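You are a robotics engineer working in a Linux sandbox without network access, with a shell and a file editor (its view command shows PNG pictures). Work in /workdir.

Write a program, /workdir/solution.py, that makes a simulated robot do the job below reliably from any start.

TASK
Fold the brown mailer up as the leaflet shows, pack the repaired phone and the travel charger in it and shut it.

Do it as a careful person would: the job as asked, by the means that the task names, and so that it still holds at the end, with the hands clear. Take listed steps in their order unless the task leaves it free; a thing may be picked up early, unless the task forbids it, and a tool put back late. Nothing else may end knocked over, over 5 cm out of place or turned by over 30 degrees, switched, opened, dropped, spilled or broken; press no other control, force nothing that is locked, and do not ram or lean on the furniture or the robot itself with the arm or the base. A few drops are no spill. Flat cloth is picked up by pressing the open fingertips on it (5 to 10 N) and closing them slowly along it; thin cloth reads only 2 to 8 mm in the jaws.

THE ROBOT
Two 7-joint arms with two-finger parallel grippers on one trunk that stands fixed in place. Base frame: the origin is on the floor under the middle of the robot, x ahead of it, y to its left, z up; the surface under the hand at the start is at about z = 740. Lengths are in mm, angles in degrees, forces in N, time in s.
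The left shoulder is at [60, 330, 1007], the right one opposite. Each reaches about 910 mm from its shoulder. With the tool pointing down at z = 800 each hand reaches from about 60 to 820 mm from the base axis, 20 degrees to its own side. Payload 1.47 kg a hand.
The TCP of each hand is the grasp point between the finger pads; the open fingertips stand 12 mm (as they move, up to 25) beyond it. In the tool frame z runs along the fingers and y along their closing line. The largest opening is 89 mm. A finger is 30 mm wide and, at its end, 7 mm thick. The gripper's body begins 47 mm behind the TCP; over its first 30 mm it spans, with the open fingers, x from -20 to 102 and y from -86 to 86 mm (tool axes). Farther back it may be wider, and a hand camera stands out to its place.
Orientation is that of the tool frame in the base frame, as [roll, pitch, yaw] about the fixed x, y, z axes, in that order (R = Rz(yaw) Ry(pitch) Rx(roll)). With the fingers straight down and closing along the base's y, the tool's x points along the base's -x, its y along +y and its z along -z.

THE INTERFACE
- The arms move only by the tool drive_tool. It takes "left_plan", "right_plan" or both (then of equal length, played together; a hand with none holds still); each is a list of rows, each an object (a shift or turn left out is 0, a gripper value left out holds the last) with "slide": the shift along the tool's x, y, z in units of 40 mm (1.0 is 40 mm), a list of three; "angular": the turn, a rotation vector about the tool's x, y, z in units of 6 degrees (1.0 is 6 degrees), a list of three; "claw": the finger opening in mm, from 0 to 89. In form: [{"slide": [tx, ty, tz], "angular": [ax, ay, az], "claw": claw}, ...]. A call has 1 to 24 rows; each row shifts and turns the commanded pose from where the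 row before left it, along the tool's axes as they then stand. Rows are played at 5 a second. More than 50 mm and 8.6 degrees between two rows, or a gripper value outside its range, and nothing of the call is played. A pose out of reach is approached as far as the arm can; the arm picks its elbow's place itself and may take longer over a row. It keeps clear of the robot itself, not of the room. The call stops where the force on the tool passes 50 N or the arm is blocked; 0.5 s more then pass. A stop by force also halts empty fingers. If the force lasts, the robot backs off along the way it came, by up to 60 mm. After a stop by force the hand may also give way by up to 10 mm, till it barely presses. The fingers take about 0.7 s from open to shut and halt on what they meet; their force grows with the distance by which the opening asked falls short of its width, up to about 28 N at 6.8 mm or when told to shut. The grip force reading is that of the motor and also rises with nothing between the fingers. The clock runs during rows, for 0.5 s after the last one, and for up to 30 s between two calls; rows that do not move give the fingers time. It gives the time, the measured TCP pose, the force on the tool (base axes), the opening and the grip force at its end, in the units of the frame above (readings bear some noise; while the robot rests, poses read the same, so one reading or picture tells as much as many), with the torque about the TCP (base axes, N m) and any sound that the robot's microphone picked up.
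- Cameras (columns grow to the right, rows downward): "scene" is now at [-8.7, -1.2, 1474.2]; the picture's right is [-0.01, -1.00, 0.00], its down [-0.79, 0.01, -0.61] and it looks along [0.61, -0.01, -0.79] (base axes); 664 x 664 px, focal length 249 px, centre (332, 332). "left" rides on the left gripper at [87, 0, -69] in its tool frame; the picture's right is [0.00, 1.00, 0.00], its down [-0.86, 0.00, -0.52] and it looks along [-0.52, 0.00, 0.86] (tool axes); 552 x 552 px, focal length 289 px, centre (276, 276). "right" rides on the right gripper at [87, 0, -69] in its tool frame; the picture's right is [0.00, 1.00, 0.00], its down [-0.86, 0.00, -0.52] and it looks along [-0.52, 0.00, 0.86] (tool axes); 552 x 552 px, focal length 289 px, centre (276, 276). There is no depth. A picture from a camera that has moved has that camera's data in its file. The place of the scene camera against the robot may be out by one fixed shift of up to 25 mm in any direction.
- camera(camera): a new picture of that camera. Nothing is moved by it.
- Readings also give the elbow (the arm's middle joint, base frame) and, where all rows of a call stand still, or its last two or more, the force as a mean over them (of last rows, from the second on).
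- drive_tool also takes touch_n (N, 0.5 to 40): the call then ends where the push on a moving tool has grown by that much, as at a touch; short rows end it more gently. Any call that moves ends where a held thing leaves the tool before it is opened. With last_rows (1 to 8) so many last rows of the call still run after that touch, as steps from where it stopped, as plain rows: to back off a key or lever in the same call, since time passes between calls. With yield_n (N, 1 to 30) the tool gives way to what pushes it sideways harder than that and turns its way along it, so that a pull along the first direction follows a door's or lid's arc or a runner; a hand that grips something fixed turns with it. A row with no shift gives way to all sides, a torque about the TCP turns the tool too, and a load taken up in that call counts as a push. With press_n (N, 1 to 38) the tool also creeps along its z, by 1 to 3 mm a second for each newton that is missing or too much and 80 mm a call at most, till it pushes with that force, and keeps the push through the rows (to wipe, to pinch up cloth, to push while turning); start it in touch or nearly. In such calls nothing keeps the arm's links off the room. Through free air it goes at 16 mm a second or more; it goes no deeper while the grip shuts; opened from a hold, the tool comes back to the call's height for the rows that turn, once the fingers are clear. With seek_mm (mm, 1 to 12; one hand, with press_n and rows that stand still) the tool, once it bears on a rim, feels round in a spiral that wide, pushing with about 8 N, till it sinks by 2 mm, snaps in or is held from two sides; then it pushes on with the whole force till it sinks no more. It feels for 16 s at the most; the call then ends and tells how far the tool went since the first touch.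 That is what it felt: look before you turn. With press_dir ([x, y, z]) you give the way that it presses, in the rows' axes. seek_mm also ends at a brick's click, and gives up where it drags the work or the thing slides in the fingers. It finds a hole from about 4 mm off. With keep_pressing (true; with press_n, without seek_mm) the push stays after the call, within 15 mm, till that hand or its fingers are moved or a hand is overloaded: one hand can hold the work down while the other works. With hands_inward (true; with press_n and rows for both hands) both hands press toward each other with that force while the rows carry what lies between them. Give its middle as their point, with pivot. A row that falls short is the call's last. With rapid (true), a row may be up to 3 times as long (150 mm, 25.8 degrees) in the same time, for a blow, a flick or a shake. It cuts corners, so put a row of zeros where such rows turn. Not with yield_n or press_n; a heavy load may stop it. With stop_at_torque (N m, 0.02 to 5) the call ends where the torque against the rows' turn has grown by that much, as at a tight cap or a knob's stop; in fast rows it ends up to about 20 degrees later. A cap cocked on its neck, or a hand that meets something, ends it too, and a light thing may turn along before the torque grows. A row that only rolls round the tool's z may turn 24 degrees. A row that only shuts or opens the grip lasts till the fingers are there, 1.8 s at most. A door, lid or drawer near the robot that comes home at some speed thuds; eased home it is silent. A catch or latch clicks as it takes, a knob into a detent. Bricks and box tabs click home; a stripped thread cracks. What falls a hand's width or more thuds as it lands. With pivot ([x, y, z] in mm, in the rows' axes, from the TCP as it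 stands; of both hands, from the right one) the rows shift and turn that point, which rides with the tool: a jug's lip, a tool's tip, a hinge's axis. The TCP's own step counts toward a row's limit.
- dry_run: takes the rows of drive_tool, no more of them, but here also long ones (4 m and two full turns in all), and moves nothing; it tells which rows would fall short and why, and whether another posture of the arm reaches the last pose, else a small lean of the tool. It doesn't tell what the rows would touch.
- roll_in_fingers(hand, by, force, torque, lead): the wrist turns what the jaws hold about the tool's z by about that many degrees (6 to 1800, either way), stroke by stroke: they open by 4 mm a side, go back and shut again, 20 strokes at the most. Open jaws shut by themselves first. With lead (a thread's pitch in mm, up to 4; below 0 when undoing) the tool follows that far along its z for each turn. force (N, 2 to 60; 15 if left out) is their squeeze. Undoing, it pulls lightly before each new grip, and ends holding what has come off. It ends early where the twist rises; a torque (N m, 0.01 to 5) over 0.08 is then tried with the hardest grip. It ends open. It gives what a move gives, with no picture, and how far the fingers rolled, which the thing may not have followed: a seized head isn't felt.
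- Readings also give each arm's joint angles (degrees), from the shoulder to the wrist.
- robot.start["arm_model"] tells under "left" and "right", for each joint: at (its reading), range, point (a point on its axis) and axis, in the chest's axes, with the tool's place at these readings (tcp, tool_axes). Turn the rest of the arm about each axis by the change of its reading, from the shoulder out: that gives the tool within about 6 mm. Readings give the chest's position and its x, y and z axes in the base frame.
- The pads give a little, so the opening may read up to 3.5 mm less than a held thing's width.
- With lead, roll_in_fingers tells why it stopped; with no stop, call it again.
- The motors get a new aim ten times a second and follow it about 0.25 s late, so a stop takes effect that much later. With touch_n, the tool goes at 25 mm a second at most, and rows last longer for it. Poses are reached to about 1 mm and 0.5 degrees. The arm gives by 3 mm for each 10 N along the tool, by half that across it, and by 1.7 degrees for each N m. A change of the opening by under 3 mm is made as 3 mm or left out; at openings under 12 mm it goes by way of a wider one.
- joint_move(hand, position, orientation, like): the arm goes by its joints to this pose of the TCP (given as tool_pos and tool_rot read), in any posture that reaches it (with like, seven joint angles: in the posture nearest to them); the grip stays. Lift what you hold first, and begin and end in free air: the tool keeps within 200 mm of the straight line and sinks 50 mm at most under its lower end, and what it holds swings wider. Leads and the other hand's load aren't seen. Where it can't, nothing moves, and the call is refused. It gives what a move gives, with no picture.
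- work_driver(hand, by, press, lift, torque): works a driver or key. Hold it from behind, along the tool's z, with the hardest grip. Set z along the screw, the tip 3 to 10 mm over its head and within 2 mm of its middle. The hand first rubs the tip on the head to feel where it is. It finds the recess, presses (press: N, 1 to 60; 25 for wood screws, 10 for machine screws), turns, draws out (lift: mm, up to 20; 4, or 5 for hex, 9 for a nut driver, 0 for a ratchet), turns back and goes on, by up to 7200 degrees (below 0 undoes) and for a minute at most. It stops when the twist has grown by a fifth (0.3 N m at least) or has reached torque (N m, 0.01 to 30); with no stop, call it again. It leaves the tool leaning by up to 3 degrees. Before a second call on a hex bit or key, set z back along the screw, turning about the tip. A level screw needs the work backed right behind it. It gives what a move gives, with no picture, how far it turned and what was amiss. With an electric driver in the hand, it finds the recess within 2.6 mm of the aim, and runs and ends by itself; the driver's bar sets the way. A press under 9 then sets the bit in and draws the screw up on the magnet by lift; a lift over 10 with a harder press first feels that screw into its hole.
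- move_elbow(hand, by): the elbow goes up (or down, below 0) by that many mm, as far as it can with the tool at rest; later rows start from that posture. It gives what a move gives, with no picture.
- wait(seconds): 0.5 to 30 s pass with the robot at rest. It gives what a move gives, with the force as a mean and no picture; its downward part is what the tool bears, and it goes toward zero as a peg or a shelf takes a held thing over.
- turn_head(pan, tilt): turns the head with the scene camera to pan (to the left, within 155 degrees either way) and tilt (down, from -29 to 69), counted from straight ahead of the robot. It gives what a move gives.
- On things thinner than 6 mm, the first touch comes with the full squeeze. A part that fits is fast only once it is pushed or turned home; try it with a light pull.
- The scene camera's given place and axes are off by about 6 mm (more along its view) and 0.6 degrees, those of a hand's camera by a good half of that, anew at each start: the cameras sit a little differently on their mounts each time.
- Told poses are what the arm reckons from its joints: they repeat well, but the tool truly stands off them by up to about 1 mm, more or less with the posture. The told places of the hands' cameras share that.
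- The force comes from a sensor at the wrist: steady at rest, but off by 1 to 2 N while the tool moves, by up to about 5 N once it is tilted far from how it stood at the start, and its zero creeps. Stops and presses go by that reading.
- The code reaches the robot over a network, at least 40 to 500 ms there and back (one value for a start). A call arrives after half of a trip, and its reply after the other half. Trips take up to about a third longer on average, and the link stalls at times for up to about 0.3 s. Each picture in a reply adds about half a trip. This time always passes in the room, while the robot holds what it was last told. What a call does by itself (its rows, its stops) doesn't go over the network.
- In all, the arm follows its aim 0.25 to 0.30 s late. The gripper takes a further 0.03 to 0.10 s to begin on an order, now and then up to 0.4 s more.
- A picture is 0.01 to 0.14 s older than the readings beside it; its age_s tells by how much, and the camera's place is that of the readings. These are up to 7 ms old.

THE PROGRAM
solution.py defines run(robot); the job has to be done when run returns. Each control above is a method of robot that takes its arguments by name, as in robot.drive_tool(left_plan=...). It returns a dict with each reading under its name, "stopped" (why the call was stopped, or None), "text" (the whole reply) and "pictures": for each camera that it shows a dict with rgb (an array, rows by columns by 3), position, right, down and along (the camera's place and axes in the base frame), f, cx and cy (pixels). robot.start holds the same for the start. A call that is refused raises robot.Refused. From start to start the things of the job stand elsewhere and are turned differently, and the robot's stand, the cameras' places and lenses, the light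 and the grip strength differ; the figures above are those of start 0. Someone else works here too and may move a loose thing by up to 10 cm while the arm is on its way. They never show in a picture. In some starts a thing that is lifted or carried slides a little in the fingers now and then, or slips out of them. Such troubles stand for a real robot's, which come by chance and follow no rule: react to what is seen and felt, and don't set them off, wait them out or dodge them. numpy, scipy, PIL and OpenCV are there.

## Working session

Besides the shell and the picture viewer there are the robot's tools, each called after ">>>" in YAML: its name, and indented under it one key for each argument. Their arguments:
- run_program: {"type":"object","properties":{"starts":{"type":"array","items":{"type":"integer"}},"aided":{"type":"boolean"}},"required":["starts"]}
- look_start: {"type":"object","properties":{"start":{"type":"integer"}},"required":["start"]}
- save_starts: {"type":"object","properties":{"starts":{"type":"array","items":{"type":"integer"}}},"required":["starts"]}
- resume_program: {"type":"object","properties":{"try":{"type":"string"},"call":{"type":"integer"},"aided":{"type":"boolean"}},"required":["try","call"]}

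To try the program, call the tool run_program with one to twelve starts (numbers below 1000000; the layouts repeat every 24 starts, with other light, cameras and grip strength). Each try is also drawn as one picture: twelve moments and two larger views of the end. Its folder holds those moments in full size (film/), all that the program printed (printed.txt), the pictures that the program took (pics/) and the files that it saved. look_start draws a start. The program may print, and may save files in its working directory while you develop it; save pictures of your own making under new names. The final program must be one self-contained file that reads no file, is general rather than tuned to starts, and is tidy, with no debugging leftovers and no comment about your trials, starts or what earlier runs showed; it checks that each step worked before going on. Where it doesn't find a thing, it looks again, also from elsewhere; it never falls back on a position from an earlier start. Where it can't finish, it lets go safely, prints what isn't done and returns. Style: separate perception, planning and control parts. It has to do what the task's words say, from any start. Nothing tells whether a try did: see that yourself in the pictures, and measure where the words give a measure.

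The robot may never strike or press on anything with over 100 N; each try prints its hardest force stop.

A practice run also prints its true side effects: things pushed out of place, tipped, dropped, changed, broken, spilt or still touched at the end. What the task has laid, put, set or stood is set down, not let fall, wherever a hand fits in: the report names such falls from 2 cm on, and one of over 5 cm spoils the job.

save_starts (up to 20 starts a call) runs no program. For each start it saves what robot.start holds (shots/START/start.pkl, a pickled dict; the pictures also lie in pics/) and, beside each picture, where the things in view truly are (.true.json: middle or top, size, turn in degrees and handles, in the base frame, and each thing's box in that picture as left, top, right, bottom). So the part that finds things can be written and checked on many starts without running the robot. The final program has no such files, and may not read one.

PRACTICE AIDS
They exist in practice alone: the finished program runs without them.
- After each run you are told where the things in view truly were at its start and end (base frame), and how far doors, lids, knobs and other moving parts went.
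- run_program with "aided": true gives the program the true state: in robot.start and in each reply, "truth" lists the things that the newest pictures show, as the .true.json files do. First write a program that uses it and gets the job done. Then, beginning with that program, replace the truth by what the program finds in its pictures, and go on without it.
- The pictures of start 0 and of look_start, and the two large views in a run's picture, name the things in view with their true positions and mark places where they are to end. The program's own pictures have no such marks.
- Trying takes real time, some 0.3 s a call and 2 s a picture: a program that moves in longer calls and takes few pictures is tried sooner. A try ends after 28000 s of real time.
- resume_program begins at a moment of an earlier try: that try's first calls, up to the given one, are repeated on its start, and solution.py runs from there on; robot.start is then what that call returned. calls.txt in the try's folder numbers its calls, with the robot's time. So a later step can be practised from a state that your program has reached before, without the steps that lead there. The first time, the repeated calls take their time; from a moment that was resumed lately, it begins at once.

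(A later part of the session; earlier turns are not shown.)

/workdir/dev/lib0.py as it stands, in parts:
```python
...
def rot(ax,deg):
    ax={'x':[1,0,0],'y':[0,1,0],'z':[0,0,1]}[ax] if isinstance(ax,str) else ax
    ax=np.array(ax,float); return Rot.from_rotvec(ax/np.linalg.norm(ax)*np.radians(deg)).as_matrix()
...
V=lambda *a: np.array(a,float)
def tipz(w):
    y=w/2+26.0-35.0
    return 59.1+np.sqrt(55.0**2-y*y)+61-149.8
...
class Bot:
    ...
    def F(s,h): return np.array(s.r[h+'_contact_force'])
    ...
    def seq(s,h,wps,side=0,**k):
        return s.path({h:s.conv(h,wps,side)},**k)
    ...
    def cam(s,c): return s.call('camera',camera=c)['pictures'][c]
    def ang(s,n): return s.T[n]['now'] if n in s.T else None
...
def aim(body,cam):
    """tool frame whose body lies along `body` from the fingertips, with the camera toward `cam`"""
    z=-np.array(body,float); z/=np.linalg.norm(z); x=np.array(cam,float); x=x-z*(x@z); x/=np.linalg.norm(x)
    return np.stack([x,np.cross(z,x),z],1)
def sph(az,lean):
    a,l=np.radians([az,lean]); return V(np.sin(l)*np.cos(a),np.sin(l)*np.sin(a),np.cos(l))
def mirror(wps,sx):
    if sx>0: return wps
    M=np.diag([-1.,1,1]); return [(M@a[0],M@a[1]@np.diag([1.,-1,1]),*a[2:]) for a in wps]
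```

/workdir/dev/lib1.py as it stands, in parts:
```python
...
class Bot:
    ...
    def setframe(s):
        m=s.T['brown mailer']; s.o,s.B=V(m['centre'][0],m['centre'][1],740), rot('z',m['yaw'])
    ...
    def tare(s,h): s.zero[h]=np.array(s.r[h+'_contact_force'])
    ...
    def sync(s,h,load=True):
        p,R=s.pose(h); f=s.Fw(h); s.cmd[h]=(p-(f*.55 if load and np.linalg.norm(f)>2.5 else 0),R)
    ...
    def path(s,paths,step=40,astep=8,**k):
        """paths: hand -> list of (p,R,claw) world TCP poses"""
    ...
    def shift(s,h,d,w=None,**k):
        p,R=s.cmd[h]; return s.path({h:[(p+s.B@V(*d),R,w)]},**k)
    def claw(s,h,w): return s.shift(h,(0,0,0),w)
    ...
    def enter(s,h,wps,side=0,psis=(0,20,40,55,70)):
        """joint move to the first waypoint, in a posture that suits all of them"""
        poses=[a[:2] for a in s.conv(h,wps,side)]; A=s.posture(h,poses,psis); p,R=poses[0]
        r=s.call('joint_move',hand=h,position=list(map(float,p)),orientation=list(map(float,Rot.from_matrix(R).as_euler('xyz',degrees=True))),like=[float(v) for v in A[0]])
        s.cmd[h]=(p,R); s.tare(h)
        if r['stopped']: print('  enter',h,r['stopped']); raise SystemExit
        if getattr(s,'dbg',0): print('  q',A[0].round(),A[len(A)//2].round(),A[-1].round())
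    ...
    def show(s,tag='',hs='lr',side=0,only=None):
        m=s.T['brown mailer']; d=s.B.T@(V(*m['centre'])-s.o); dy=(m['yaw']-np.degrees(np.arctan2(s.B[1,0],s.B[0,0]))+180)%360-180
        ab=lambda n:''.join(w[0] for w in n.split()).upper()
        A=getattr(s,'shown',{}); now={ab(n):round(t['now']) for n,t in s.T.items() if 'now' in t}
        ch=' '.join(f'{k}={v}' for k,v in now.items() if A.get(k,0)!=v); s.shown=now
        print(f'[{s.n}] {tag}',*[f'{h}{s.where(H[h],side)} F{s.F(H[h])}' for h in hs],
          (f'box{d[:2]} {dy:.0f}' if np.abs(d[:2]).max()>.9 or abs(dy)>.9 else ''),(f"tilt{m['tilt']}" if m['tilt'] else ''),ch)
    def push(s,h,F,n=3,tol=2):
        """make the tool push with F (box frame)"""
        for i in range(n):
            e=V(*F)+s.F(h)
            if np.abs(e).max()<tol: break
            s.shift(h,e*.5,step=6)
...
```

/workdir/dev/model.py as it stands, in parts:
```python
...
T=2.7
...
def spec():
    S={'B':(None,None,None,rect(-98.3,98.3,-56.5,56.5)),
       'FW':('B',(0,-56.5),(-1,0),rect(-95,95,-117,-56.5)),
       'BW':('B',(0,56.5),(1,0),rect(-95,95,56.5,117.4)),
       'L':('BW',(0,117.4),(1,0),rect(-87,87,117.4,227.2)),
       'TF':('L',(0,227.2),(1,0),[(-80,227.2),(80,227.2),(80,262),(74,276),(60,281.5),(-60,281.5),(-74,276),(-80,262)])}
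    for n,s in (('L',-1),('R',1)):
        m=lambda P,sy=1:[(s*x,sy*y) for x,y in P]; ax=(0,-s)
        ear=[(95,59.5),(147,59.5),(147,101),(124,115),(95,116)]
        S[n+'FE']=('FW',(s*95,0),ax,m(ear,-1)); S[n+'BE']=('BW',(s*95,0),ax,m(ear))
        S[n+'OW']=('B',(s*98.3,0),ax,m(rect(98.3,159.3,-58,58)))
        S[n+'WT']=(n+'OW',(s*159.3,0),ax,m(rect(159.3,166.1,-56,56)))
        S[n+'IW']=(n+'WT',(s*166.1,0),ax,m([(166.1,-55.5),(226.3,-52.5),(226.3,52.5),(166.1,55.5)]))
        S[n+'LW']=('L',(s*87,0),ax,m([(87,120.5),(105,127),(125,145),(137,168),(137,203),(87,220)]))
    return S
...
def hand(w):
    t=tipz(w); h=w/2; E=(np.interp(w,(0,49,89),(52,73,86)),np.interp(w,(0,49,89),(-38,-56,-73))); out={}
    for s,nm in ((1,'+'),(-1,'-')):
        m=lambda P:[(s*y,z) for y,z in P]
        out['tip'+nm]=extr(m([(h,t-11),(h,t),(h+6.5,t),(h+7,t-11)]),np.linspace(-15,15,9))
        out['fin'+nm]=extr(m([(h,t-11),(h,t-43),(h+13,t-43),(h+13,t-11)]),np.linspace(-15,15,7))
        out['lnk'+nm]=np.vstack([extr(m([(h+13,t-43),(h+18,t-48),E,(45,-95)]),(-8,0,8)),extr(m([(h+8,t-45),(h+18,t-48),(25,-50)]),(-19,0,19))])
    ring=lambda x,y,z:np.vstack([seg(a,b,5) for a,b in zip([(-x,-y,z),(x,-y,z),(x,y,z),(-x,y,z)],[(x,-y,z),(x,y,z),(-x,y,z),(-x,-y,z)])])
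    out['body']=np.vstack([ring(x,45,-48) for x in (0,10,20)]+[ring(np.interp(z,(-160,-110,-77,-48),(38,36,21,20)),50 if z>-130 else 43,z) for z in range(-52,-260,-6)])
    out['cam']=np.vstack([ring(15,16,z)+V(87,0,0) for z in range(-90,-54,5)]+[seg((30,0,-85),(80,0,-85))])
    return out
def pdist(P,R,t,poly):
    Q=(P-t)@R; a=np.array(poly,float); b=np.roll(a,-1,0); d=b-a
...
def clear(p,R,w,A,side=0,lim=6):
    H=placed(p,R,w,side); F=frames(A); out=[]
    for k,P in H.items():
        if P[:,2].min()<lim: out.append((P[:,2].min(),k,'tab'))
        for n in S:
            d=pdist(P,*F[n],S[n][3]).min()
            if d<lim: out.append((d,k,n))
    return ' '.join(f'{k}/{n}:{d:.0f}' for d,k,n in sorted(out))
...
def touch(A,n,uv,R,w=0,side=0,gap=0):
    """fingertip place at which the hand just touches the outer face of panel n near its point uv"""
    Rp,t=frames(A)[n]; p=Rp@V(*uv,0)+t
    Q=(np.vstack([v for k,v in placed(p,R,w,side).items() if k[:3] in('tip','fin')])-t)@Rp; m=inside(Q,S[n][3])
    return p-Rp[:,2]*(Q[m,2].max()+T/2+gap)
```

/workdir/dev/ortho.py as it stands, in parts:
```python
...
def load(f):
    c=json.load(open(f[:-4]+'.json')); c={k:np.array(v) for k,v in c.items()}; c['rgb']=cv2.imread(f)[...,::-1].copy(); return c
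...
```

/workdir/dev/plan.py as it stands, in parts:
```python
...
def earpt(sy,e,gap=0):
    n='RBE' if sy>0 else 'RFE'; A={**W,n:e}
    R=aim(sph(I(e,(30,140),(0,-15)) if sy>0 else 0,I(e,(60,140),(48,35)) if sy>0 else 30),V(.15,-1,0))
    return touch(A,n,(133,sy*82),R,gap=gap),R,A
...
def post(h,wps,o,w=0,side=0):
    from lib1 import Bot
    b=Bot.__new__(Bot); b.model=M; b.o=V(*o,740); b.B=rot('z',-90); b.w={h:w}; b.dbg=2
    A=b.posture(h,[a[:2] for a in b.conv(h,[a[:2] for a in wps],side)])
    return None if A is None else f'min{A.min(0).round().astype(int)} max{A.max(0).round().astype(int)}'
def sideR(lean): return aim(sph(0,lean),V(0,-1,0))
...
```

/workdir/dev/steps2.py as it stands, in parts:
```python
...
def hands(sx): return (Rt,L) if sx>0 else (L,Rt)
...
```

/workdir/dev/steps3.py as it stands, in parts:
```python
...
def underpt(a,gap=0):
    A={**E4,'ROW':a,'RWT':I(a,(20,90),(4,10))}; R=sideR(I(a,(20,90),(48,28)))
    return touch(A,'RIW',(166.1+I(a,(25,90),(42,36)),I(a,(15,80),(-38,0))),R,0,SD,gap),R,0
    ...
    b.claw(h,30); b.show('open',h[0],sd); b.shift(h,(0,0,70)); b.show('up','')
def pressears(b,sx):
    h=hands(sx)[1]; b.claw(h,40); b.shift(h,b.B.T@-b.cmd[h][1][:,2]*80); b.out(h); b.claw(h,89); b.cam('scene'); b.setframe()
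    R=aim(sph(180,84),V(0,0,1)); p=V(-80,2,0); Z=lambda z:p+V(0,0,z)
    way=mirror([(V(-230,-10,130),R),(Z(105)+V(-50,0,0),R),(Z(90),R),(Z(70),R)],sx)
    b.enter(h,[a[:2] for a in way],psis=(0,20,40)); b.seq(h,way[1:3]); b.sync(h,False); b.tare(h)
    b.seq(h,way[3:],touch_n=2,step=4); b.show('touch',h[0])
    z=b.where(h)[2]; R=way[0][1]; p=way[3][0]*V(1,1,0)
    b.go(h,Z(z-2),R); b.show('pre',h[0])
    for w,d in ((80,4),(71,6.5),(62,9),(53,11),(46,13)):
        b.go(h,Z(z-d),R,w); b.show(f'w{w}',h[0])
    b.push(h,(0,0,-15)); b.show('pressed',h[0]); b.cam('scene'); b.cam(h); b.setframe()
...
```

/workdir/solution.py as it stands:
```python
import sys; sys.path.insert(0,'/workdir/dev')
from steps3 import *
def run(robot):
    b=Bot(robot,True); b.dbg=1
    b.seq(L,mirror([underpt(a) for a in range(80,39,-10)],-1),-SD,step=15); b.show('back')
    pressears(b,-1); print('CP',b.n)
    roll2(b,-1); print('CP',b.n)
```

>>> resume_program:
  try: "041_start9"
  call: 279
  aided: true

```text
start 9: the program ran to its end; ended at 513 s after 38 calls; force stops 0; side effects: mailer right front ear is still touched; picture: runs/042_start9/film.png
truly, at the start (base frame, mm): brown mailer middle [566.0, 38.0, 741.0], turned -69.0 degrees; repaired phone middle [728.0, -282.0, 748.0], turned 112.0 degrees; brown mailer inside top [569.0, 40.0, 743.0], turned -69.0 degrees; travel charger middle [763.0, -177.0, 750.0], turned -32.0 degrees; brown mailer left front ear middle [443.0, 120.0, 741.0], turned to -0.0 degrees (shut 90.0, open 0.0); brown mailer left wall top middle [508.0, 191.0, 741.0], turned to 0.0 degrees (shut 90.0, open 0.0); brown mailer left inner wall middle [496.0, 222.0, 741.0], turned to 0.0 degrees (shut 90.0, open 0.0); brown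 mailer left outer wall middle [520.0, 159.0, 741.0], turned to -0.0 degrees (shut 90.0, open 0.0); brown mailer front wall middle [485.0, 8.0, 741.0], turned to 0.0 degrees (shut 90.0, open 0.0); brown mailer left back ear middle [603.0, 181.0, 741.0], turned to 0.0 degrees (shut 90.0, open 0.0); brown mailer right front ear middle [528.0, -104.0, 741.0], turned to -0.0 degrees (shut 90.0, open 0.0); brown mailer back wall middle [647.0, 69.0, 741.0], turned to -0.0 degrees (shut 90.0, open 0.0); brown mailer left lid wing middle [688.0, 202.0, 741.0], turned to 0.0 degrees (shut 90.0, open 0.0); brown mailer right inner wall middle [635.0, -145.0, 741.0], turned to 0.0 degrees (shut 90.0, open 0.0); brown mailer right wall top middle [624.0, -114.0, 741.0], turned to 0.0 degrees (shut 90.0, open 0.0); brown mailer lid middle [727.0, 100.0, 741.0], turned to -0.0 degrees (shut 90.0, open 0.0)
truly, at the end (base frame, mm): brown mailer middle [417.0, 7.0, 741.0], turned -84.0 degrees; repaired phone middle [728.0, -282.0, 748.0], turned 112.0 degrees; brown mailer inside top [421.0, 7.0, 743.0], turned -84.0 degrees; travel charger middle [763.0, -177.0, 750.0], turned -32.0 degrees; brown mailer right front ear middle [396.0, -91.0, 770.0], turned to 91.0 degrees (shut 90.0, open 0.0); brown mailer right back ear middle [465.0, -92.0, 774.0], turned to 71.3 degrees (shut 90.0, open 0.0); brown mailer left wall top middle [406.0, 106.0, 805.0], turned to 52.1 degrees (shut 90.0, open 0.0); brown mailer left lid wing middle [475.0, 123.0, 857.0], turned to 0.1 degrees (shut 90.0, open 0.0); brown mailer left inner wall middle [409.0, 78.0, 791.0], turned to 72.9 degrees (shut 90.0, open 0.0); brown mailer right outer wall middle [431.0, -122.0, 742.0], turned to 0.8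 degrees (shut 90.0, open 0.0); brown mailer right lid wing middle [495.0, -95.0, 857.0], turned to 8.6 degrees (shut 90.0, open 0.0); brown mailer left outer wall middle [406.0, 106.0, 772.0], turned to 86.3 degrees (shut 90.0, open 0.0); brown mailer left back ear middle [442.0, 105.0, 774.0], turned to 88.7 degrees (shut 90.0, open 0.0); brown mailer left front ear middle [376.0, 98.0, 770.0], turned to 89.4 degrees (shut 90.0, open 0.0); brown mailer right inner wall middle [438.0, -188.0, 743.0], turned to 0.0 degrees (shut 90.0, open 0.0); brown mailer lid middle [487.0, 14.0, 857.0], turned to 3.9 degrees (shut 90.0, open 0.0)
truly, parts that move: brown mailer left front ear turns from 90 (shut) to 0 (open) degrees: -0 at the start, -0 to 90 on the way, 89.4 at the end; brown mailer left wall top turns from 90 (shut) to 0 (open) degrees: 0 at the start, 0 to 73.8 on the way, 52.1 at the end; brown mailer left inner wall turns from 90 (shut) to 0 (open) degrees: 0 at the start, 0 to 110.7 on the way, 72.9 at the end; brown mailer left outer wall turns from 90 (shut) to 0 (open) degrees: -0 at the start, -0 to 90.4 on the way, 86.3 at the end; brown mailer front wall turns from 90 (shut) to 0 (open) degrees: 0 at the start, 0 to 92.4 on the way, 91.4 at the end; brown mailer left back ear turns from 90 (shut) to 0 (open) degrees: 0 at the start, 0 to 92.6 on the way, 88.7 at the end; brown mailer right front ear turns from 90 (shut) to 0 (open) degrees: -0 at the start, -0 to 91.7 on the way, 91 at the end; brown mailer back wall turns from 90 (shut) to 0 (open) degrees: -0 at the start, -0 to 85 on the way, 81.9 at the end
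[3] back l[-188.2  -22.8   62.9] F[0.2 0.1 0.5] r[ 36.3 -57.2  26.1] F[-1.1  0.7  9.3]   LIW=1 FW=89 RFE=91 LWT=1 LOW=44 LBE=84 LFE=85 RBE=71 BW=71 L=4
  q [ -79.   48.   59.  132.   37.   68. -139.] [ -53.   50.   55.  135.   59.   52. -153.] [ -50.   52.   52.  133.   59.   52. -155.]
[11] touch r[79.6  1.9 76.6] F[ 0.4 -0.1  1. ]   FW=84 LOW=43 RBE=72 RLW=9
[12] pre r[80.   2.2 76. ] F[ 0.6 -0.8  3.8]   RBE=70
[13] w80 r[79.2  1.7 75.4] F[ 0.2 -1.1  6.4]   RBE=72 BW=76
[14] w71 r[77.7  1.6 73.1] F[-0.  -1.1  8.1]   FW=89 RFE=92 RBE=75 BW=84
[15] w62 r[77.9  1.2 72.8] F[-0.1 -1.8 11.5]   RFE=91 BW=85
[16] w53 r[77.7  0.7 71. ] F[-0.7 -2.1 11.4]   FW=92 LOW=42 LFE=88
[17] w46 r[77.3 -1.1 70.4] F[ 0.6 -4.5 16.5] box[0.1 1. ] 0  RBE=71 BW=81
[18] pressed r[77.4 -1.6 70.6] F[-1.4 -1.3 14.3] box[0.1 1. ] 0  
CP 20
[21] a90 l[-96.6  -0.1 105. ] F[-0.4 -0.2  0.2]   LIW=5 LWT=6 LOW=90 LBE=90 LFE=90
[22] roll0 l[-87.7   0.8  97.1] F[-0.8  0.5  2.4]   LIW=11 LWT=14
[23] roll1 l[-76.6   0.5  89.9] F[-1.7 -0.2  2.4]   LIW=13 LWT=31 ROW=1
[24] roll2 l[-65.2   0.6  80.1] F[ 0.1 -0.   3.7]   LIW=16 LWT=51
[25] roll3 l[-61.2   0.9  71.2] F[0.5 0.6 3.4]   LWT=65 LBE=92
[26] roll4 l[-60.    0.7  63.9] F[-0.7 -0.5  6. ]   LIW=24 LWT=69 LBE=93
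[27] roll5 l[-59.1   0.5  51.2] F[-0.2  0.1  3.7]   LIW=41 FW=91 LWT=73 LOW=89 LBE=92
[28] roll6 l[-59.1   0.3  39.7] F[0.6 0.7 3.1]   LIW=54 LWT=74
[29] roll7 l[-60.2   0.5  29.1] F[ 1.1 -0.1  2.8]   LIW=65
[30] w32 31.9 l[-68.4   0.8  28.5] F[ 2.8 -0.7  0.8]   LIW=74 LWT=73 LBE=91
[31] w22 22.8 l[-77.8   0.9  28.6] F[2.3 0.3 0.9]   LIW=87 LWT=72 LBE=90
[32] w14 14.8 l[-85.6   0.4  28.6] F[3.6 0.6 0.9]   LIW=99 BW=82
[33] w8 12.3 l[-88.1   0.5  28.7] F[4.4 0.3 0.9]   LIW=105 LWT=70 LOW=90
[34] w0 9.1 l[-90.8   0.6  28.5] F[ 2.3 -0.5  2.6]   LIW=111 LWT=69
[37] open l[-80.1   0.6  28. ] F[1.1 0.4 0.8]   LIW=97 LWT=65 LOW=89 LBE=89
[38] up box[-1.   0.1] 0  LIW=73 LWT=52 LOW=86 LFE=89
CP 38
```

```bash
cd /workdir; ls runs/042_start9/pics; python3 -c "
from PIL import Image
import glob
f=sorted(glob.glob('runs/042_start9/pics/*right.png'))[-1]; g=sorted(glob.glob('runs/042_start9/pics/*left.png'))[-1]
a=Image.open(f).resize((700,700),Image.LANCZOS)
b=Image.open(g).resize((700,700),Image.LANCZOS)
c=Image.new('RGB',(1400,700)); c.paste(a,(0,0)); c.paste(b,(700,0)); c=c.point(lambda v:min(255,int(255*(v/255)**.7))); c.save('dev/a.png')"
```

```text
333_scene.json
333_scene.png
339_scene.json
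339_scene.png
350_scene.json
350_scene.png
351_right.json
351_right.png
366_left.json
366_left.png
367_scene.json
367_scene.png
```

View /workdir/dev/a.png

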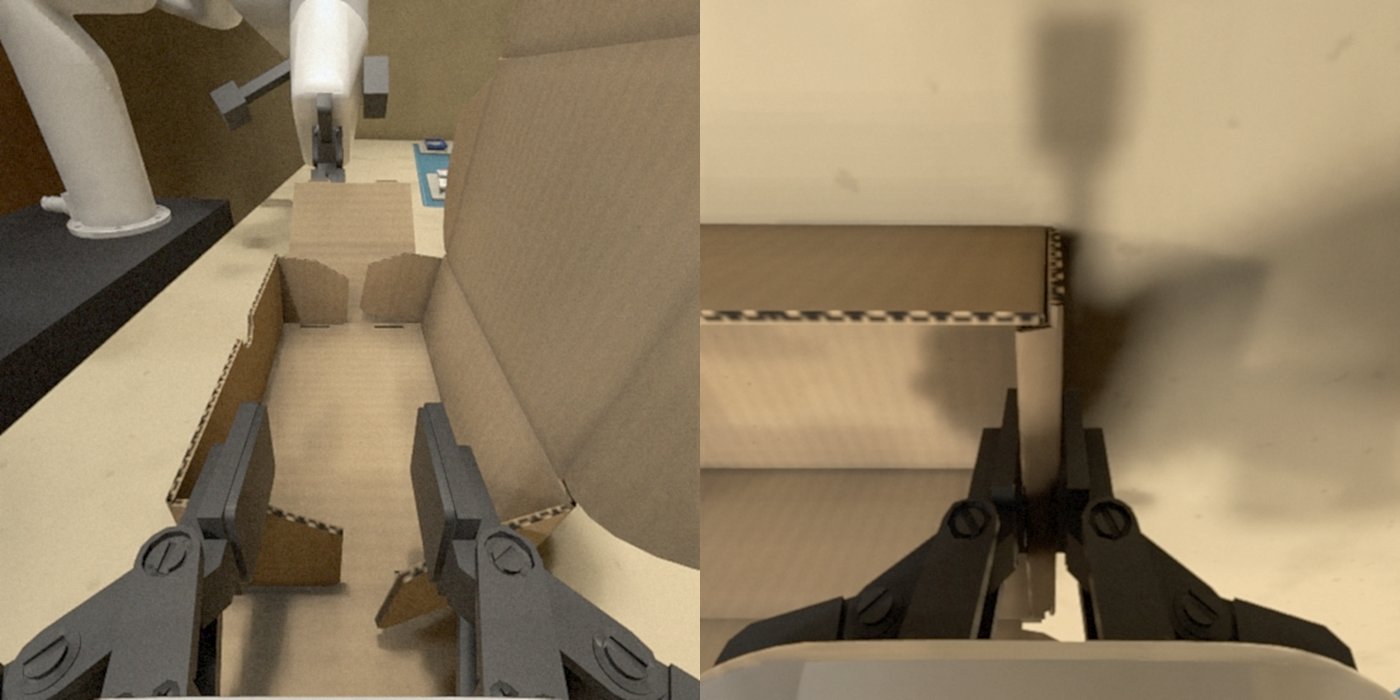

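```bash
cd /workdir/dev; python3 -c "
from steps3 import *
c=json.load(open('../runs/042_start9/pics/351_right.json')); print(c.keys())
P=np.array(c['position']); r,d,a=[np.array(c[k]) for k in('right','down','along')]
o=V(417,7,740); B=rot('z',-84)
(p,R,w),=mirror([underpt(40)],-1); R=B@R; tcp=o+B@p-R@V(0,0,tipz(0))
for name,(u,v) in dict(tl=(364,58),tr=(388,58),bl=(364,117),br=(388,117),cam=(230,105),wr=(362,100),wl=(291,100)).items():
    u,v=u*552/700,v*552/700; ray=a+r*(u-c['cx'])/c['f']+d*(v-c['cy'])/c['f']
    t=-((P-tcp)@R[:,1])/(ray@R[:,1]); print(name,R.T@(P+t*ray-tcp))
print(R.T@(P-tcp))
"
cat >> steps3.py <<'EOF'
def pinchears(b,sx):
    h=hands(sx)[1]; b.claw(h,44); b.shift(h,b.B.T@-b.cmd[h][1][:,2]*80); b.out(h); b.cam('scene'); b.setframe()
    R=aim(sph(-90,15),V(0,-1,0)); p=V(-101,7,26); d=-R[:,2]
    way=mirror([(V(-230,-20,130),R),(p+d*90,R),(p,R),(V(-95,7,26),R,12),(V(-95,3,8),R)],sx)
    b.enter(h,[a[:2] for a in way],psis=(20,40,60,70)); b.seq(h,way[1:3]); b.sync(h,False); b.tare(h); b.show('around',h[0])
    b.seq(h,way[3:4]); b.seq(h,[(*way[3][:2],0)]); b.show(f'pinched {b.r[h+"_grip_width"]}',h[0])
    R=way[0][1]
    for y,z in ((6,21),(5,16),(4,11),(4,7),(4,3)):
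        b.go(h,(-95*sx,y,z),R); b.show(f'z{z}',h[0])
        if b.F(h)[2]>22: break
    b.cam('scene'); b.cam(h); b.setframe()
EOF
cd ..; sed -i 's/pressears/pinchears/' solution.py
```

```text
dict_keys(['position', 'right', 'down', 'along', 'f', 'cx', 'cy', 'age_s'])
tl [ -31.8    0.  -134.5]
tr [ -55.3   -0.  -134.4]
bl [-31.7   0.  -72.4]
br [-54.7  -0.  -72.3]
cam [ 97.8  -0.  -85.6]
wr [-29.8   0.  -90.1]
wl [ 38.8  -0.  -90.5]
[ -21.5 -327.4  186.8]
```

>>> resume_program:
  try: "041_start9"
  call: 279
  aided: true

```text
start 9: the program ran to its end; ended at 512 s after 37 calls; force stops 0; side effects: mailer right front ear is still touched; mailer right back ear is still touched; mailer right side is still touched; mailer left inner is still touched; picture: runs/043_start9/film.png
truly, at the start (base frame, mm): brown mailer middle [566.0, 38.0, 741.0], turned -69.0 degrees; repaired phone middle [728.0, -282.0, 748.0], turned 112.0 degrees; brown mailer inside top [569.0, 40.0, 743.0], turned -69.0 degrees; travel charger middle [763.0, -177.0, 750.0], turned -32.0 degrees; brown mailer left front ear middle [443.0, 120.0, 741.0], turned to -0.0 degrees (shut 90.0, open 0.0); brown mailer left wall top middle [508.0, 191.0, 741.0], turned to 0.0 degrees (shut 90.0, open 0.0); brown mailer left inner wall middle [496.0, 222.0, 741.0], turned to 0.0 degrees (shut 90.0, open 0.0); brown mailer left outer wall middle [520.0, 159.0, 741.0], turned to -0.0 degrees (shut 90.0, open 0.0); brown mailer front wall middle [485.0, 8.0, 741.0], turned to 0.0 degrees (shut 90.0, open 0.0); brown mailer left back ear middle [603.0, 181.0, 741.0], turned to 0.0 degrees (shut 90.0, open 0.0); brown mailer right front ear middle [528.0, -104.0, 741.0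], turned to -0.0 degrees (shut 90.0, open 0.0); brown mailer back wall middle [647.0, 69.0, 741.0], turned to -0.0 degrees (shut 90.0, open 0.0); brown mailer left lid wing middle [688.0, 202.0, 741.0], turned to 0.0 degrees (shut 90.0, open 0.0); brown mailer right inner wall middle [635.0, -145.0, 741.0], turned to 0.0 degrees (shut 90.0, open 0.0); brown mailer right wall top middle [624.0, -114.0, 741.0], turned to 0.0 degrees (shut 90.0, open 0.0); brown mailer lid middle [727.0, 100.0, 741.0], turned to -0.0 degrees (shut 90.0, open 0.0)
truly, at the end (base frame, mm): brown mailer middle [416.0, 7.0, 742.0], turned -84.0 degrees; repaired phone middle [728.0, -282.0, 748.0], turned 112.0 degrees; brown mailer inside top [420.0, 7.0, 743.0], turned -84.0 degrees; travel charger middle [763.0, -177.0, 750.0], turned -32.0 degrees; brown mailer right front ear middle [396.0, -91.0, 770.0], turned to 89.8 degrees (shut 90.0, open 0.0); brown mailer right back ear middle [458.0, -84.0, 771.0], turned to 89.8 degrees (shut 90.0, open 0.0); brown mailer left inner wall middle [407.0, 98.0, 827.0], turned to 8.0 degrees (shut 90.0, open 0.0); brown mailer right outer wall middle [429.0, -122.0, 742.0], turned to 0.5 degrees (shut 90.0, open 0.0); brown mailer left lid wing middle [462.0, 121.0, 858.0], turned to 0.1 degrees (shut 90.0, open 0.0); brown mailer left wall top middle [405.0, 121.0, 803.0], turned to 53.2 degrees (shut 90.0, open 0.0); brown mailer right wall top middle [433.0, -155.0, 742.0], turned to -0.0 degrees (shut 90.0, open 0.0); brown mailer left outer wall middle [405.0, 114.0, 771.0], turned to 72.5 degrees (shut 90.0, open 0.0); brown mailer left front ear middle [376.0, 99.0, 770.0], turned to 88.9 degrees (shut 90.0, open 0.0); brown mailer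 right lid wing middle [481.0, -96.0, 858.0], turned to 8.6 degrees (shut 90.0, open 0.0); brown mailer right inner wall middle [436.0, -188.0, 742.0], turned to 0.0 degrees (shut 90.0, open 0.0); brown mailer front wall middle [361.0, 1.0, 772.0], turned to 92.3 degrees (shut 90.0, open 0.0)
truly, parts that move: brown mailer left front ear turns from 90 (shut) to 0 (open) degrees: -0 at the start, -0 to 90 on the way, 88.9 at the end; brown mailer left wall top turns from 90 (shut) to 0 (open) degrees: 0 at the start, 0 to 80.4 on the way, 53.2 at the end; brown mailer left inner wall turns from 90 (shut) to 0 (open) degrees: 0 at the start, 0 to 18 on the way, 8 at the end; brown mailer left outer wall turns from 90 (shut) to 0 (open) degrees: -0 at the start, -0 to 90.4 on the way, 72.5 at the end; brown mailer front wall turns from 90 (shut) to 0 (open) degrees: 0 at the start, 0 to 92.4 on the way, 92.3 at the end; brown mailer left back ear turns from 90 (shut) to 0 (open) degrees: 0 at the start, 0 to 90 on the way, 89.1 at the end; brown mailer right front ear turns from 90 (shut) to 0 (open) degrees: -0 at the start, -0 to 90.9 on the way, 89.8 at the end; brown mailer back wall turns from 90 (shut) to 0 (open) degrees: -0 at the start, -0 to 88 on the way, 88 at the end
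[3] back l[-188.2  -22.8   62.9] F[0.2 0.1 0.5] r[ 36.3 -57.2  26.1] F[-1.1  0.7  9.3]   LIW=1 FW=89 RFE=91 LWT=1 LOW=44 LBE=84 LFE=85 RBE=71 BW=71 L=4
  q [-102.   43.  120.  153.  -56.   50. -127.] [-46.  41.  79. 140. -79.  45. -95.] [-42.  42.  74. 140. -82.  44. -92.]
[9] around r[100.1   7.1  26.6] F[0. 0. 0.]   FW=84 LOW=43 RLW=9
[11] pinched 3.2 r[95.4  7.1 25.4] F[-1.1  0.5  2.5] box[-1.7  3.2] -1  RFE=87 RBE=87
[12] z21 r[93.8  7.3 25.1] F[-0.2 -1.6 13.5] box[-1.7  3.2] -1  RFE=89 RBE=90 BW=72
[13] z16 r[94.6  6.7 18.1] F[-0.6  2.4  6.4] box[-1.   0.1] 0  FW=92 RFE=90 LOW=42 LFE=88 BW=76
[14] z11 r[94.6  6.5 16.7] F[ 1.4 -0.7 16.7] box[-1.   0.1] 0  BW=78
[15] z7 r[94.4  6.  13.9] F[ 1.8 -2.2 20.3] box[-1.   0.1] 0  BW=81
[16] z3 r[94.3  5.8  9.5] F[ 2.  -2.7 19.7] box[-1.   0.1] 0  BW=85
CP 18
[19] a90 l[-97.    0.2 104.9] F[-0.3 -0.2  0.6]   LIW=5 LWT=6 LOW=90 LBE=90 LFE=90 BW=86
[20] roll0 l[-88.4   0.4  97.4] F[-1.9  0.9  1.3]   LIW=11 LWT=13
[21] roll1 l[-76.4   0.2  90.8] F[-1.6 -0.   2. ]   LIW=13 LWT=30 ROW=1
[22] roll2 l[-65.3   0.7  79.9] F[0.4 0.9 2.6]   LIW=12 LWT=53
[23] roll3 l[-61.7   0.5  71. ] F[0.9 0.5 2.9]   LWT=70 LOW=89 LBE=89
[24] roll4 l[-60.9   0.4  64.4] F[-0.4 -0.4  4.8]   LIW=17 LWT=75
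[25] roll5 l[-51.3   0.4  61.5] F[ 5.5 -2.9 17.7]   LIW=18
[26] roll6 l[-52.1   1.7  48.2] F[ 2.6 -0.3  8.3]   LWT=76 LOW=87
[27] roll7 l[-57.6   1.8  32.3] F[0.2 1.5 6.3]   LIW=16 LWT=77 LOW=88 BW=88
[28] w32 43.5 l[-64.    1.8  31.7] F[-3.4  0.7  8.6]   LWT=76 LOW=89
[29] w22 38.8 l[-69.8   1.6  31.8] F[-0.1  1.3  6.4]   LIW=15 LWT=78 LOW=88
[30] w14 34.0 l[-75.5   1.4  32.5] F[ 0.3 -0.3  7.2]   LWT=79 LOW=87
[31] w8 34.0 l[-76.3   1.4  32.7] F[3.5 1.4 6.7]   
[32] w0 34.0 l[-77.1   1.5  32.6] F[1.8 0.6 7.8]   LWT=80 LOW=86
  (left tool) stopped in row 1 (left hand): the held t
[36] open l[-75.9   1.5  32.4] F[0.9 0.4 9.5]   LIW=13 LOW=87 LFE=89 ROW=0
[37] up   LIW=8 LWT=53 LOW=72
CP 37
```

```bash
cd /workdir/dev; python3 - <<'EOF'
s=open('model.py').read()
s=s.replace("    return out\ndef pdist","    out['pod']=np.vstack([ring(13,20,z)+V(-42,0,0) for z in range(-130,-79,5)])\n    return out\ndef pdist")
s=s.replace("ear=[(95,59.5),(147,59.5),(147,101),(124,115),(95,116)]","ear=[(95,59.5),(147,59.5),(147,101),(124,113.4),(95,114.4)]")
open('model.py','w').write(s)
EOF
cat >> steps3.py <<'EOF'
def lidR(a): return rot('x',a-90)@aim(sph(180,86),V(0,0,1))
def lidpt(a,x=-70): return V(x,56.5+82*np.cos(np.radians(a)),1.35+82*np.sin(np.radians(a)))
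def pinchlid(b,sx):
    h=hands(sx)[1]; b.cam('scene'); b.setframe(); a=b.ang('back wall'); l=b.ang('lid')
    way=mirror([(V(-240,20,130),lidR(a),56),(lidpt(a,-170),lidR(a)),(lidpt(a),lidR(a+l)),(lidpt(88),lidR(88+l))],sx)
    b.claw(h,56); b.enter(h,[a[:2] for a in way],psis=(20,40,60,70)); b.seq(h,way[1:3]); b.sync(h,False); b.tare(h); b.show('around',h[0])
    b.claw(h,15); b.claw(h,0); b.show(f'pinched {b.r[h+"_grip_width"]}',h[0])
    b.seq(h,way[3:],step=6,astep=4); b.show('upright',h[0])
    b.push(h,(0,0,-10)); b.show('pressed',h[0]); b.cam('scene'); b.setframe()
ROLL=[(p+V(0,-10,0),R,w) for p,R,w in ROLL]
def underpt(a,gap=0):
    A={**E4,'ROW':a,'RWT':I(a,(20,90),(4,10))}; R=sideR(I(a,(20,90),(48,28)))
    return touch(A,'RIW',(166.1+I(a,(25,90),(42,36)),I(a,(15,80),(-38,-10))),R,0,SD,gap),R,0
def roll2(b,sx):
    h,g=hands(sx); sd=SD*sx
    b.seq(h,mirror([underpt(a) for a in range(45,91,5)],sx),sd,step=12); b.show('a90',h[0],sd)
    for i,a in enumerate(mirror(ROLL,sx)):
        b.seq(h,[a],sd,step=6); b.show(f'roll{i}',h[0],sd)
        if np.linalg.norm(b.F(h))>9: return
    for w in (32,22,14,8,0):
        b.seq(h,mirror([(V(min(101-w,96-w/2),-10,30),sideR(0),w)],sx),sd); b.show(f'w{w} {b.r[h+"_grip_width"]}',h[0],sd)
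    for i in range(3):
        b.shift(h,(0,0,-4),step=2); b.show('down',h[0],sd)
    b.shift(h,(0,0,8))
    b.claw(h,30); b.show('open',h[0],sd); b.shift(h,(0,0,70)); b.show('up','')
EOF
cat > ../solution.py <<'EOF'
import sys; sys.path.insert(0,'/workdir/dev')
from steps3 import *
def run(robot):
    b=Bot(robot,True); b.dbg=1
    b.seq(L,mirror([underpt(a) for a in range(80,39,-10)],-1),-SD,step=15); b.show('back')
    b.claw(Rt,30); b.shift(Rt,b.B.T@-b.cmd[Rt][1][:,2]*80); b.out(Rt)
    pinchlid(b,-1); print('CP',b.n)
    roll2(b,-1); print('CP',b.n)
EOF
python3 -c "
from steps3 import *
for a,w in ((72,56),(88,3)): print(clear(lidpt(a),lidR(a+4),w,{**E4,'BW':a,'L':4},lim=15))
way=mirror([(V(-240,20,130),lidR(72),56),(lidpt(72,-170),lidR(72)),(lidpt(72),lidR(76)),(lidpt(88),lidR(92))],-1)
print(post(Rt,way,(420,5),56))
for p,R,w in ROLL[::2]: print(clear(p,R,w,{'BW':88,'L':4,'FW':84},SD,lim=15))
for e in (0,70,110,140):
    p,R,A=earpt(1,e); print(e,clear(p,R,0,{**A,'L':5},lim=10))
"
```

```text
body/LLW:2 fin+/LBE:9 cam/LLW:12
fin+/LLW:-1 fin+/L:-1 tip+/L:-1 tip-/L:2 fin-/L:2 fin-/LLW:2 tip+/LLW:4 tip-/LLW:4 body/LLW:5 tip+/BW:5 tip-/BW:5 fin+/BW:6 fin-/BW:6 lnk+/LLW:7 fin+/LBE:9 lnk-/LLW:10 fin-/LBE:10 cam/LLW:14 tip+/LBE:15
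   psi 0 1.55 [ -26.   28.   -0.  117.   64.   86. -164.] [   0.   40.    1.  128.   89.   97. -140.]
   psi 20 1.3 [ -61.   34.   28.  119.   53.   69. -162.] [ -26.   45.   37.  129.   78.   82. -133.]
   psi 40 1.08 [ -81.   49.   48.  120.   39.   53. -157.] [ -45.   56.   58.  131.   65.   69. -122.]
   psi 55 0.67 [ -90.   62.   59.  122.   25.   41. -150.] [ -55.   67.   66.  133.   52.   61. -111.]
   psi 70 0.35 [ -96.   76.   65.  123.    9.   32. -136.] [-62.  80.  71. 134.  32.  57. -98.]
min[ -96   76   65  123    9   32 -136] max[-62  80  71 134  32  57 -98]


pod/RLW:9 pod/L:13
pod/TF:8 pod/L:8 pod/RLW:9
0 fin+/RBE:0 tip+/RBE:2 fin-/RBE:3 tip-/RBE:3
70 tip+/RBE:0 fin+/RBE:3 tip-/RBE:5
110 tip+/RBE:0 fin+/RBE:3 tip-/RBE:4 pod/RLW:5
140 tip+/RBE:-0 pod/RLW:0 tip-/RBE:3 fin+/RBE:3 fin-/RBE:8
```

>>> resume_program:
  try: "041_start9"
  call: 279
  aided: true

```text
start 9: the program ran to its end; ended at 509 s after 35 calls; force stops 0; side effects: mailer lid is still touched; mailer right dust is still touched; picture: runs/044_start9/film.png
truly, at the start (base frame, mm): brown mailer middle [566.0, 38.0, 741.0], turned -69.0 degrees; repaired phone middle [728.0, -282.0, 748.0], turned 112.0 degrees; brown mailer inside top [569.0, 40.0, 743.0], turned -69.0 degrees; travel charger middle [763.0, -177.0, 750.0], turned -32.0 degrees; brown mailer left front ear middle [443.0, 120.0, 741.0], turned to -0.0 degrees (shut 90.0, open 0.0); brown mailer left wall top middle [508.0, 191.0, 741.0], turned to 0.0 degrees (shut 90.0, open 0.0); brown mailer left inner wall middle [496.0, 222.0, 741.0], turned to 0.0 degrees (shut 90.0, open 0.0); brown mailer left outer wall middle [520.0, 159.0, 741.0], turned to -0.0 degrees (shut 90.0,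 open 0.0); brown mailer front wall middle [485.0, 8.0, 741.0], turned to 0.0 degrees (shut 90.0, open 0.0); brown mailer left back ear middle [603.0, 181.0, 741.0], turned to 0.0 degrees (shut 90.0, open 0.0); brown mailer right front ear middle [528.0, -104.0, 741.0], turned to -0.0 degrees (shut 90.0, open 0.0); brown mailer back wall middle [647.0, 69.0, 741.0], turned to -0.0 degrees (shut 90.0, open 0.0); brown mailer left lid wing middle [688.0, 202.0, 741.0], turned to 0.0 degrees (shut 90.0, open 0.0); brown mailer right inner wall middle [635.0, -145.0, 741.0], turned to 0.0 degrees (shut 90.0, open 0.0); brown mailer right wall top middle [624.0, -114.0, 741.0], turned to 0.0 degrees (shut 90.0, open 0.0); brown mailer lid middle [727.0, 100.0, 741.0], turned to -0.0 degrees (shut 90.0, open 0.0)
truly, at the end (base frame, mm): brown mailer middle [413.0, 7.0, 742.0], turned -83.0 degrees; repaired phone middle [728.0, -282.0, 748.0], turned 112.0 degrees; brown mailer inside top [417.0, 8.0, 743.0], turned -83.0 degrees; travel charger middle [763.0, -177.0, 750.0], turned -32.0 degrees; brown mailer right lid wing middle [485.0, -95.0, 858.0], turned to 1.2 degrees (shut 90.0, open 0.0); brown mailer left inner wall middle [401.0, 115.0, 811.0], turned to 44.7 degrees (shut 90.0, open 0.0); brown mailer right back ear middle [460.0, -91.0, 773.0], turned to 71.1 degrees (shut 90.0, open 0.0); brown mailer left lid wing middle [460.0, 123.0, 858.0], turned to 0.1 degrees (shut 90.0, open 0.0); brown mailer left wall top middle [398.0, 142.0, 793.0], turned to 52.8 degrees (shut 90.0, open 0.0); brown mailer left front ear middle [368.0, 100.0, 773.0], turned to 84.8 degrees (shut 90.0, open 0.0); brown mailer left back ear middle [436.0, 108.0, 773.0], turned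 to 84.0 degrees (shut 90.0, open 0.0); brown mailer left outer wall middle [400.0, 124.0, 765.0], turned to 51.3 degrees (shut 90.0, open 0.0); brown mailer lid middle [473.0, 14.0, 857.0], turned to 6.9 degrees (shut 90.0, open 0.0); brown mailer back wall middle [472.0, 14.0, 772.0], turned to 85.0 degrees (shut 90.0, open 0.0); brown mailer right outer wall middle [428.0, -121.0, 742.0], turned to 0.2 degrees (shut 90.0, open 0.0); brown mailer right front ear middle [390.0, -91.0, 773.0], turned to 90.9 degrees (shut 90.0, open 0.0)
truly, parts that move: brown mailer left front ear turns from 90 (shut) to 0 (open) degrees: -0 at the start, -0 to 90.9 on the way, 84.8 at the end; brown mailer left wall top turns from 90 (shut) to 0 (open) degrees: 0 at the start, 0 to 94.9 on the way, 52.8 at the end; brown mailer left inner wall turns from 90 (shut) to 0 (open) degrees: 0 at the start, 0 to 80.1 on the way, 44.7 at the end; brown mailer left outer wall turns from 90 (shut) to 0 (open) degrees: -0 at the start, -0 to 90.4 on the way, 51.3 at the end; brown mailer front wall turns from 90 (shut) to 0 (open) degrees: 0 at the start, 0 to 89.4 on the way, 84.6 at the end; brown mailer left back ear turns from 90 (shut) to 0 (open) degrees: 0 at the start, 0 to 90.1 on the way, 84 at the end; brown mailer right front ear turns from 90 (shut) to 0 (open) degrees: -0 at the start, -0 to 90.9 on the way, 90.9 at the end; brown mailer back wall turns from 90 (shut) to 0 (open) degrees: -0 at the start, -0 to 85.8 on the way, 85 at the end
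[3] back l[-188.4  -26.7   62.6] F[0.4 0.2 0.7] r[ 36.3 -57.2  26.1] F[-0.9  0.9  9.2]   LIW=1 FW=89 RFE=91 LWT=1 LOW=44 LBE=84 LFE=85 RBE=71 BW=71 L=4
  q [ -83.   68.   66.  123.   18.   66. -104.] [ -53.   72.   61.  118.   35.   46. -120.] [ -57.   70.   62.  124.   38.   43. -139.]
[10] around r[69.7 83.1 79.2] F[0. 0. 0.] box[-2.1 -0.8] 0  FW=84 LOW=43 RLW=9
[12] pinched 2.9 r[66.8 82.3 78.5] F[-0.4 -0.2  0.9] box[-2.1 -0.8] 1  BW=70 L=5 RLW=2
[13] upright r[70.4 59.1 83.1] F[-0.6 -0.1  0. ] box[ 0.8 -2.1] 0  BW=86 L=6 RLW=1
[14] pressed r[70.4 59.5 82.6] F[ 1.3 -0.2 10.3] box[ 0.8 -2.1] 1  BW=85
CP 15
[16] a90 l[-97.5  -9.6 104.7] F[-0.3  0.1  0. ]   LIW=5 LWT=6 LOW=90 LBE=90 LFE=90 L=7
[17] roll0 l[-87.6  -9.6  97.1] F[-1.5 -0.3  2.4]   LIW=11 LWT=13
[18] roll1 l[-76.2  -9.6  90.9] F[-0.5 -0.3  2.9] box[ 0.9 -1.1] 0  LIW=13 LWT=31 RLW=2
[19] roll2 l[-65.3  -9.6  79.6] F[0.5 0.  2.8] box[ 0.9 -1.1] 0  LIW=12 LWT=54
[20] roll3 l[-60.9  -9.3  70.9] F[0.5 0.7 2.7] box[ 0.9 -1.1] 0  LWT=68
[21] roll4 l[-60.8  -9.4  63.1] F[0.2 0.1 2.6] box[ 0.9 -1.1] 0  LWT=81
[22] roll5 l[-58.7 -10.   52.5] F[-0.1  0.7  3.6] box[ 0.9 -1.1] 0  LIW=19 LWT=89 LFE=91
[23] roll6 l[-59.7  -9.5  39.7] F[1.3 0.4 2.6] box[ 0.9 -1.1] 0  LIW=35 LWT=92 LFE=90
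[24] roll7 l[-59.4  -9.9  30.3] F[0.5 0.5 3.1] box[ 0.9 -1.1] 0  LIW=43 FW=85 LWT=93
[25] w32 32.9 l[-67.7  -9.5  28.9] F[ 1.1 -0.3  1.3] box[-0.1 -1. ] 0  LIW=50 LWT=94 RLW=1
[26] w22 22.4 l[-78.5  -9.3  28.9] F[ 1.4 -0.5  0.9] box[-0.1 -1. ] 0  LIW=64 LWT=95 LOW=89 LBE=89 LFE=89
[27] w14 19.6 l[-82.1  -9.7  29.2] F[3.3 1.6 1. ] box[-1.1 -0.9] 0  LIW=71 LWT=92
[28] w8 18.8 l[-83.8  -9.5  29.5] F[4.5 0.8 0.3] box[-2.1 -0.7] -1  LIW=75 LWT=89
[29] w0 18.8 l[-83.9  -9.5  29.7] F[4.4 0.7 0.6] box[-2.1 -0.7] -1  
[30] down l[-84.   -9.5  29.1] F[-0.6 -1.8 13.6] box[-2.1 -0.7] -1  LIW=76
[31] down l[-83.9  -9.5  29. ] F[-4.7 -4.  24.8] box[-2.1 -0.7] -1  LIW=77 LWT=88
[32] down l[-83.6  -9.4  28.7] F[-7.2 -6.2 34.8] box[-2.1 -0.7] -1  LIW=79 LWT=85 LOW=90 LBE=90 LFE=90
[34] open l[-78.7  -9.7  29.7] F[1.5 0.  1.9] box[-2.1 -0.7] 0  LIW=72 LWT=84 LOW=88 LBE=89 LFE=89
[35] up box[-2.2 -1.7] 0  LIW=45 LWT=53 LOW=51 LBE=84 LFE=85
CP 35
```

```bash
cd /workdir; cat > solution.py <<'EOF'
import sys; sys.path.insert(0,'/workdir/dev')
from steps3 import *
def run(robot):
    b=Bot(robot,True); b.setframe(); sx=-1; h=L; sd=SD*sx
    b.w[h]=44
    for x,z,w in ((66,20,36),(72,12,29),(77,10,24),(81,10,20),(85,11,16),(89,12,12),(92,13,8),(93,13,0)):
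        b.seq(h,mirror([(V(x,-10,z),sideR(0),w)],sx),sd); b.show(f'w{w} {b.r[h+"_grip_width"]}',h[0],sd)
    b.cam(h); b.cam(Rt)
    for i in range(3):
        b.shift(h,(0,0,2),step=2); b.show(f'up {b.r[h+"_grip_width"]}',h[0],sd)
    for i in range(4):
        b.shift(h,(0,0,-4),step=2); b.show(f'down {b.r[h+"_grip_width"]}',h[0],sd)
    b.shift(h,(0,0,8))
    b.claw(h,30); b.show('open',h[0],sd); b.shift(h,(0,0,70)); b.show('up','')
EOF
```

```text
(no output)
```

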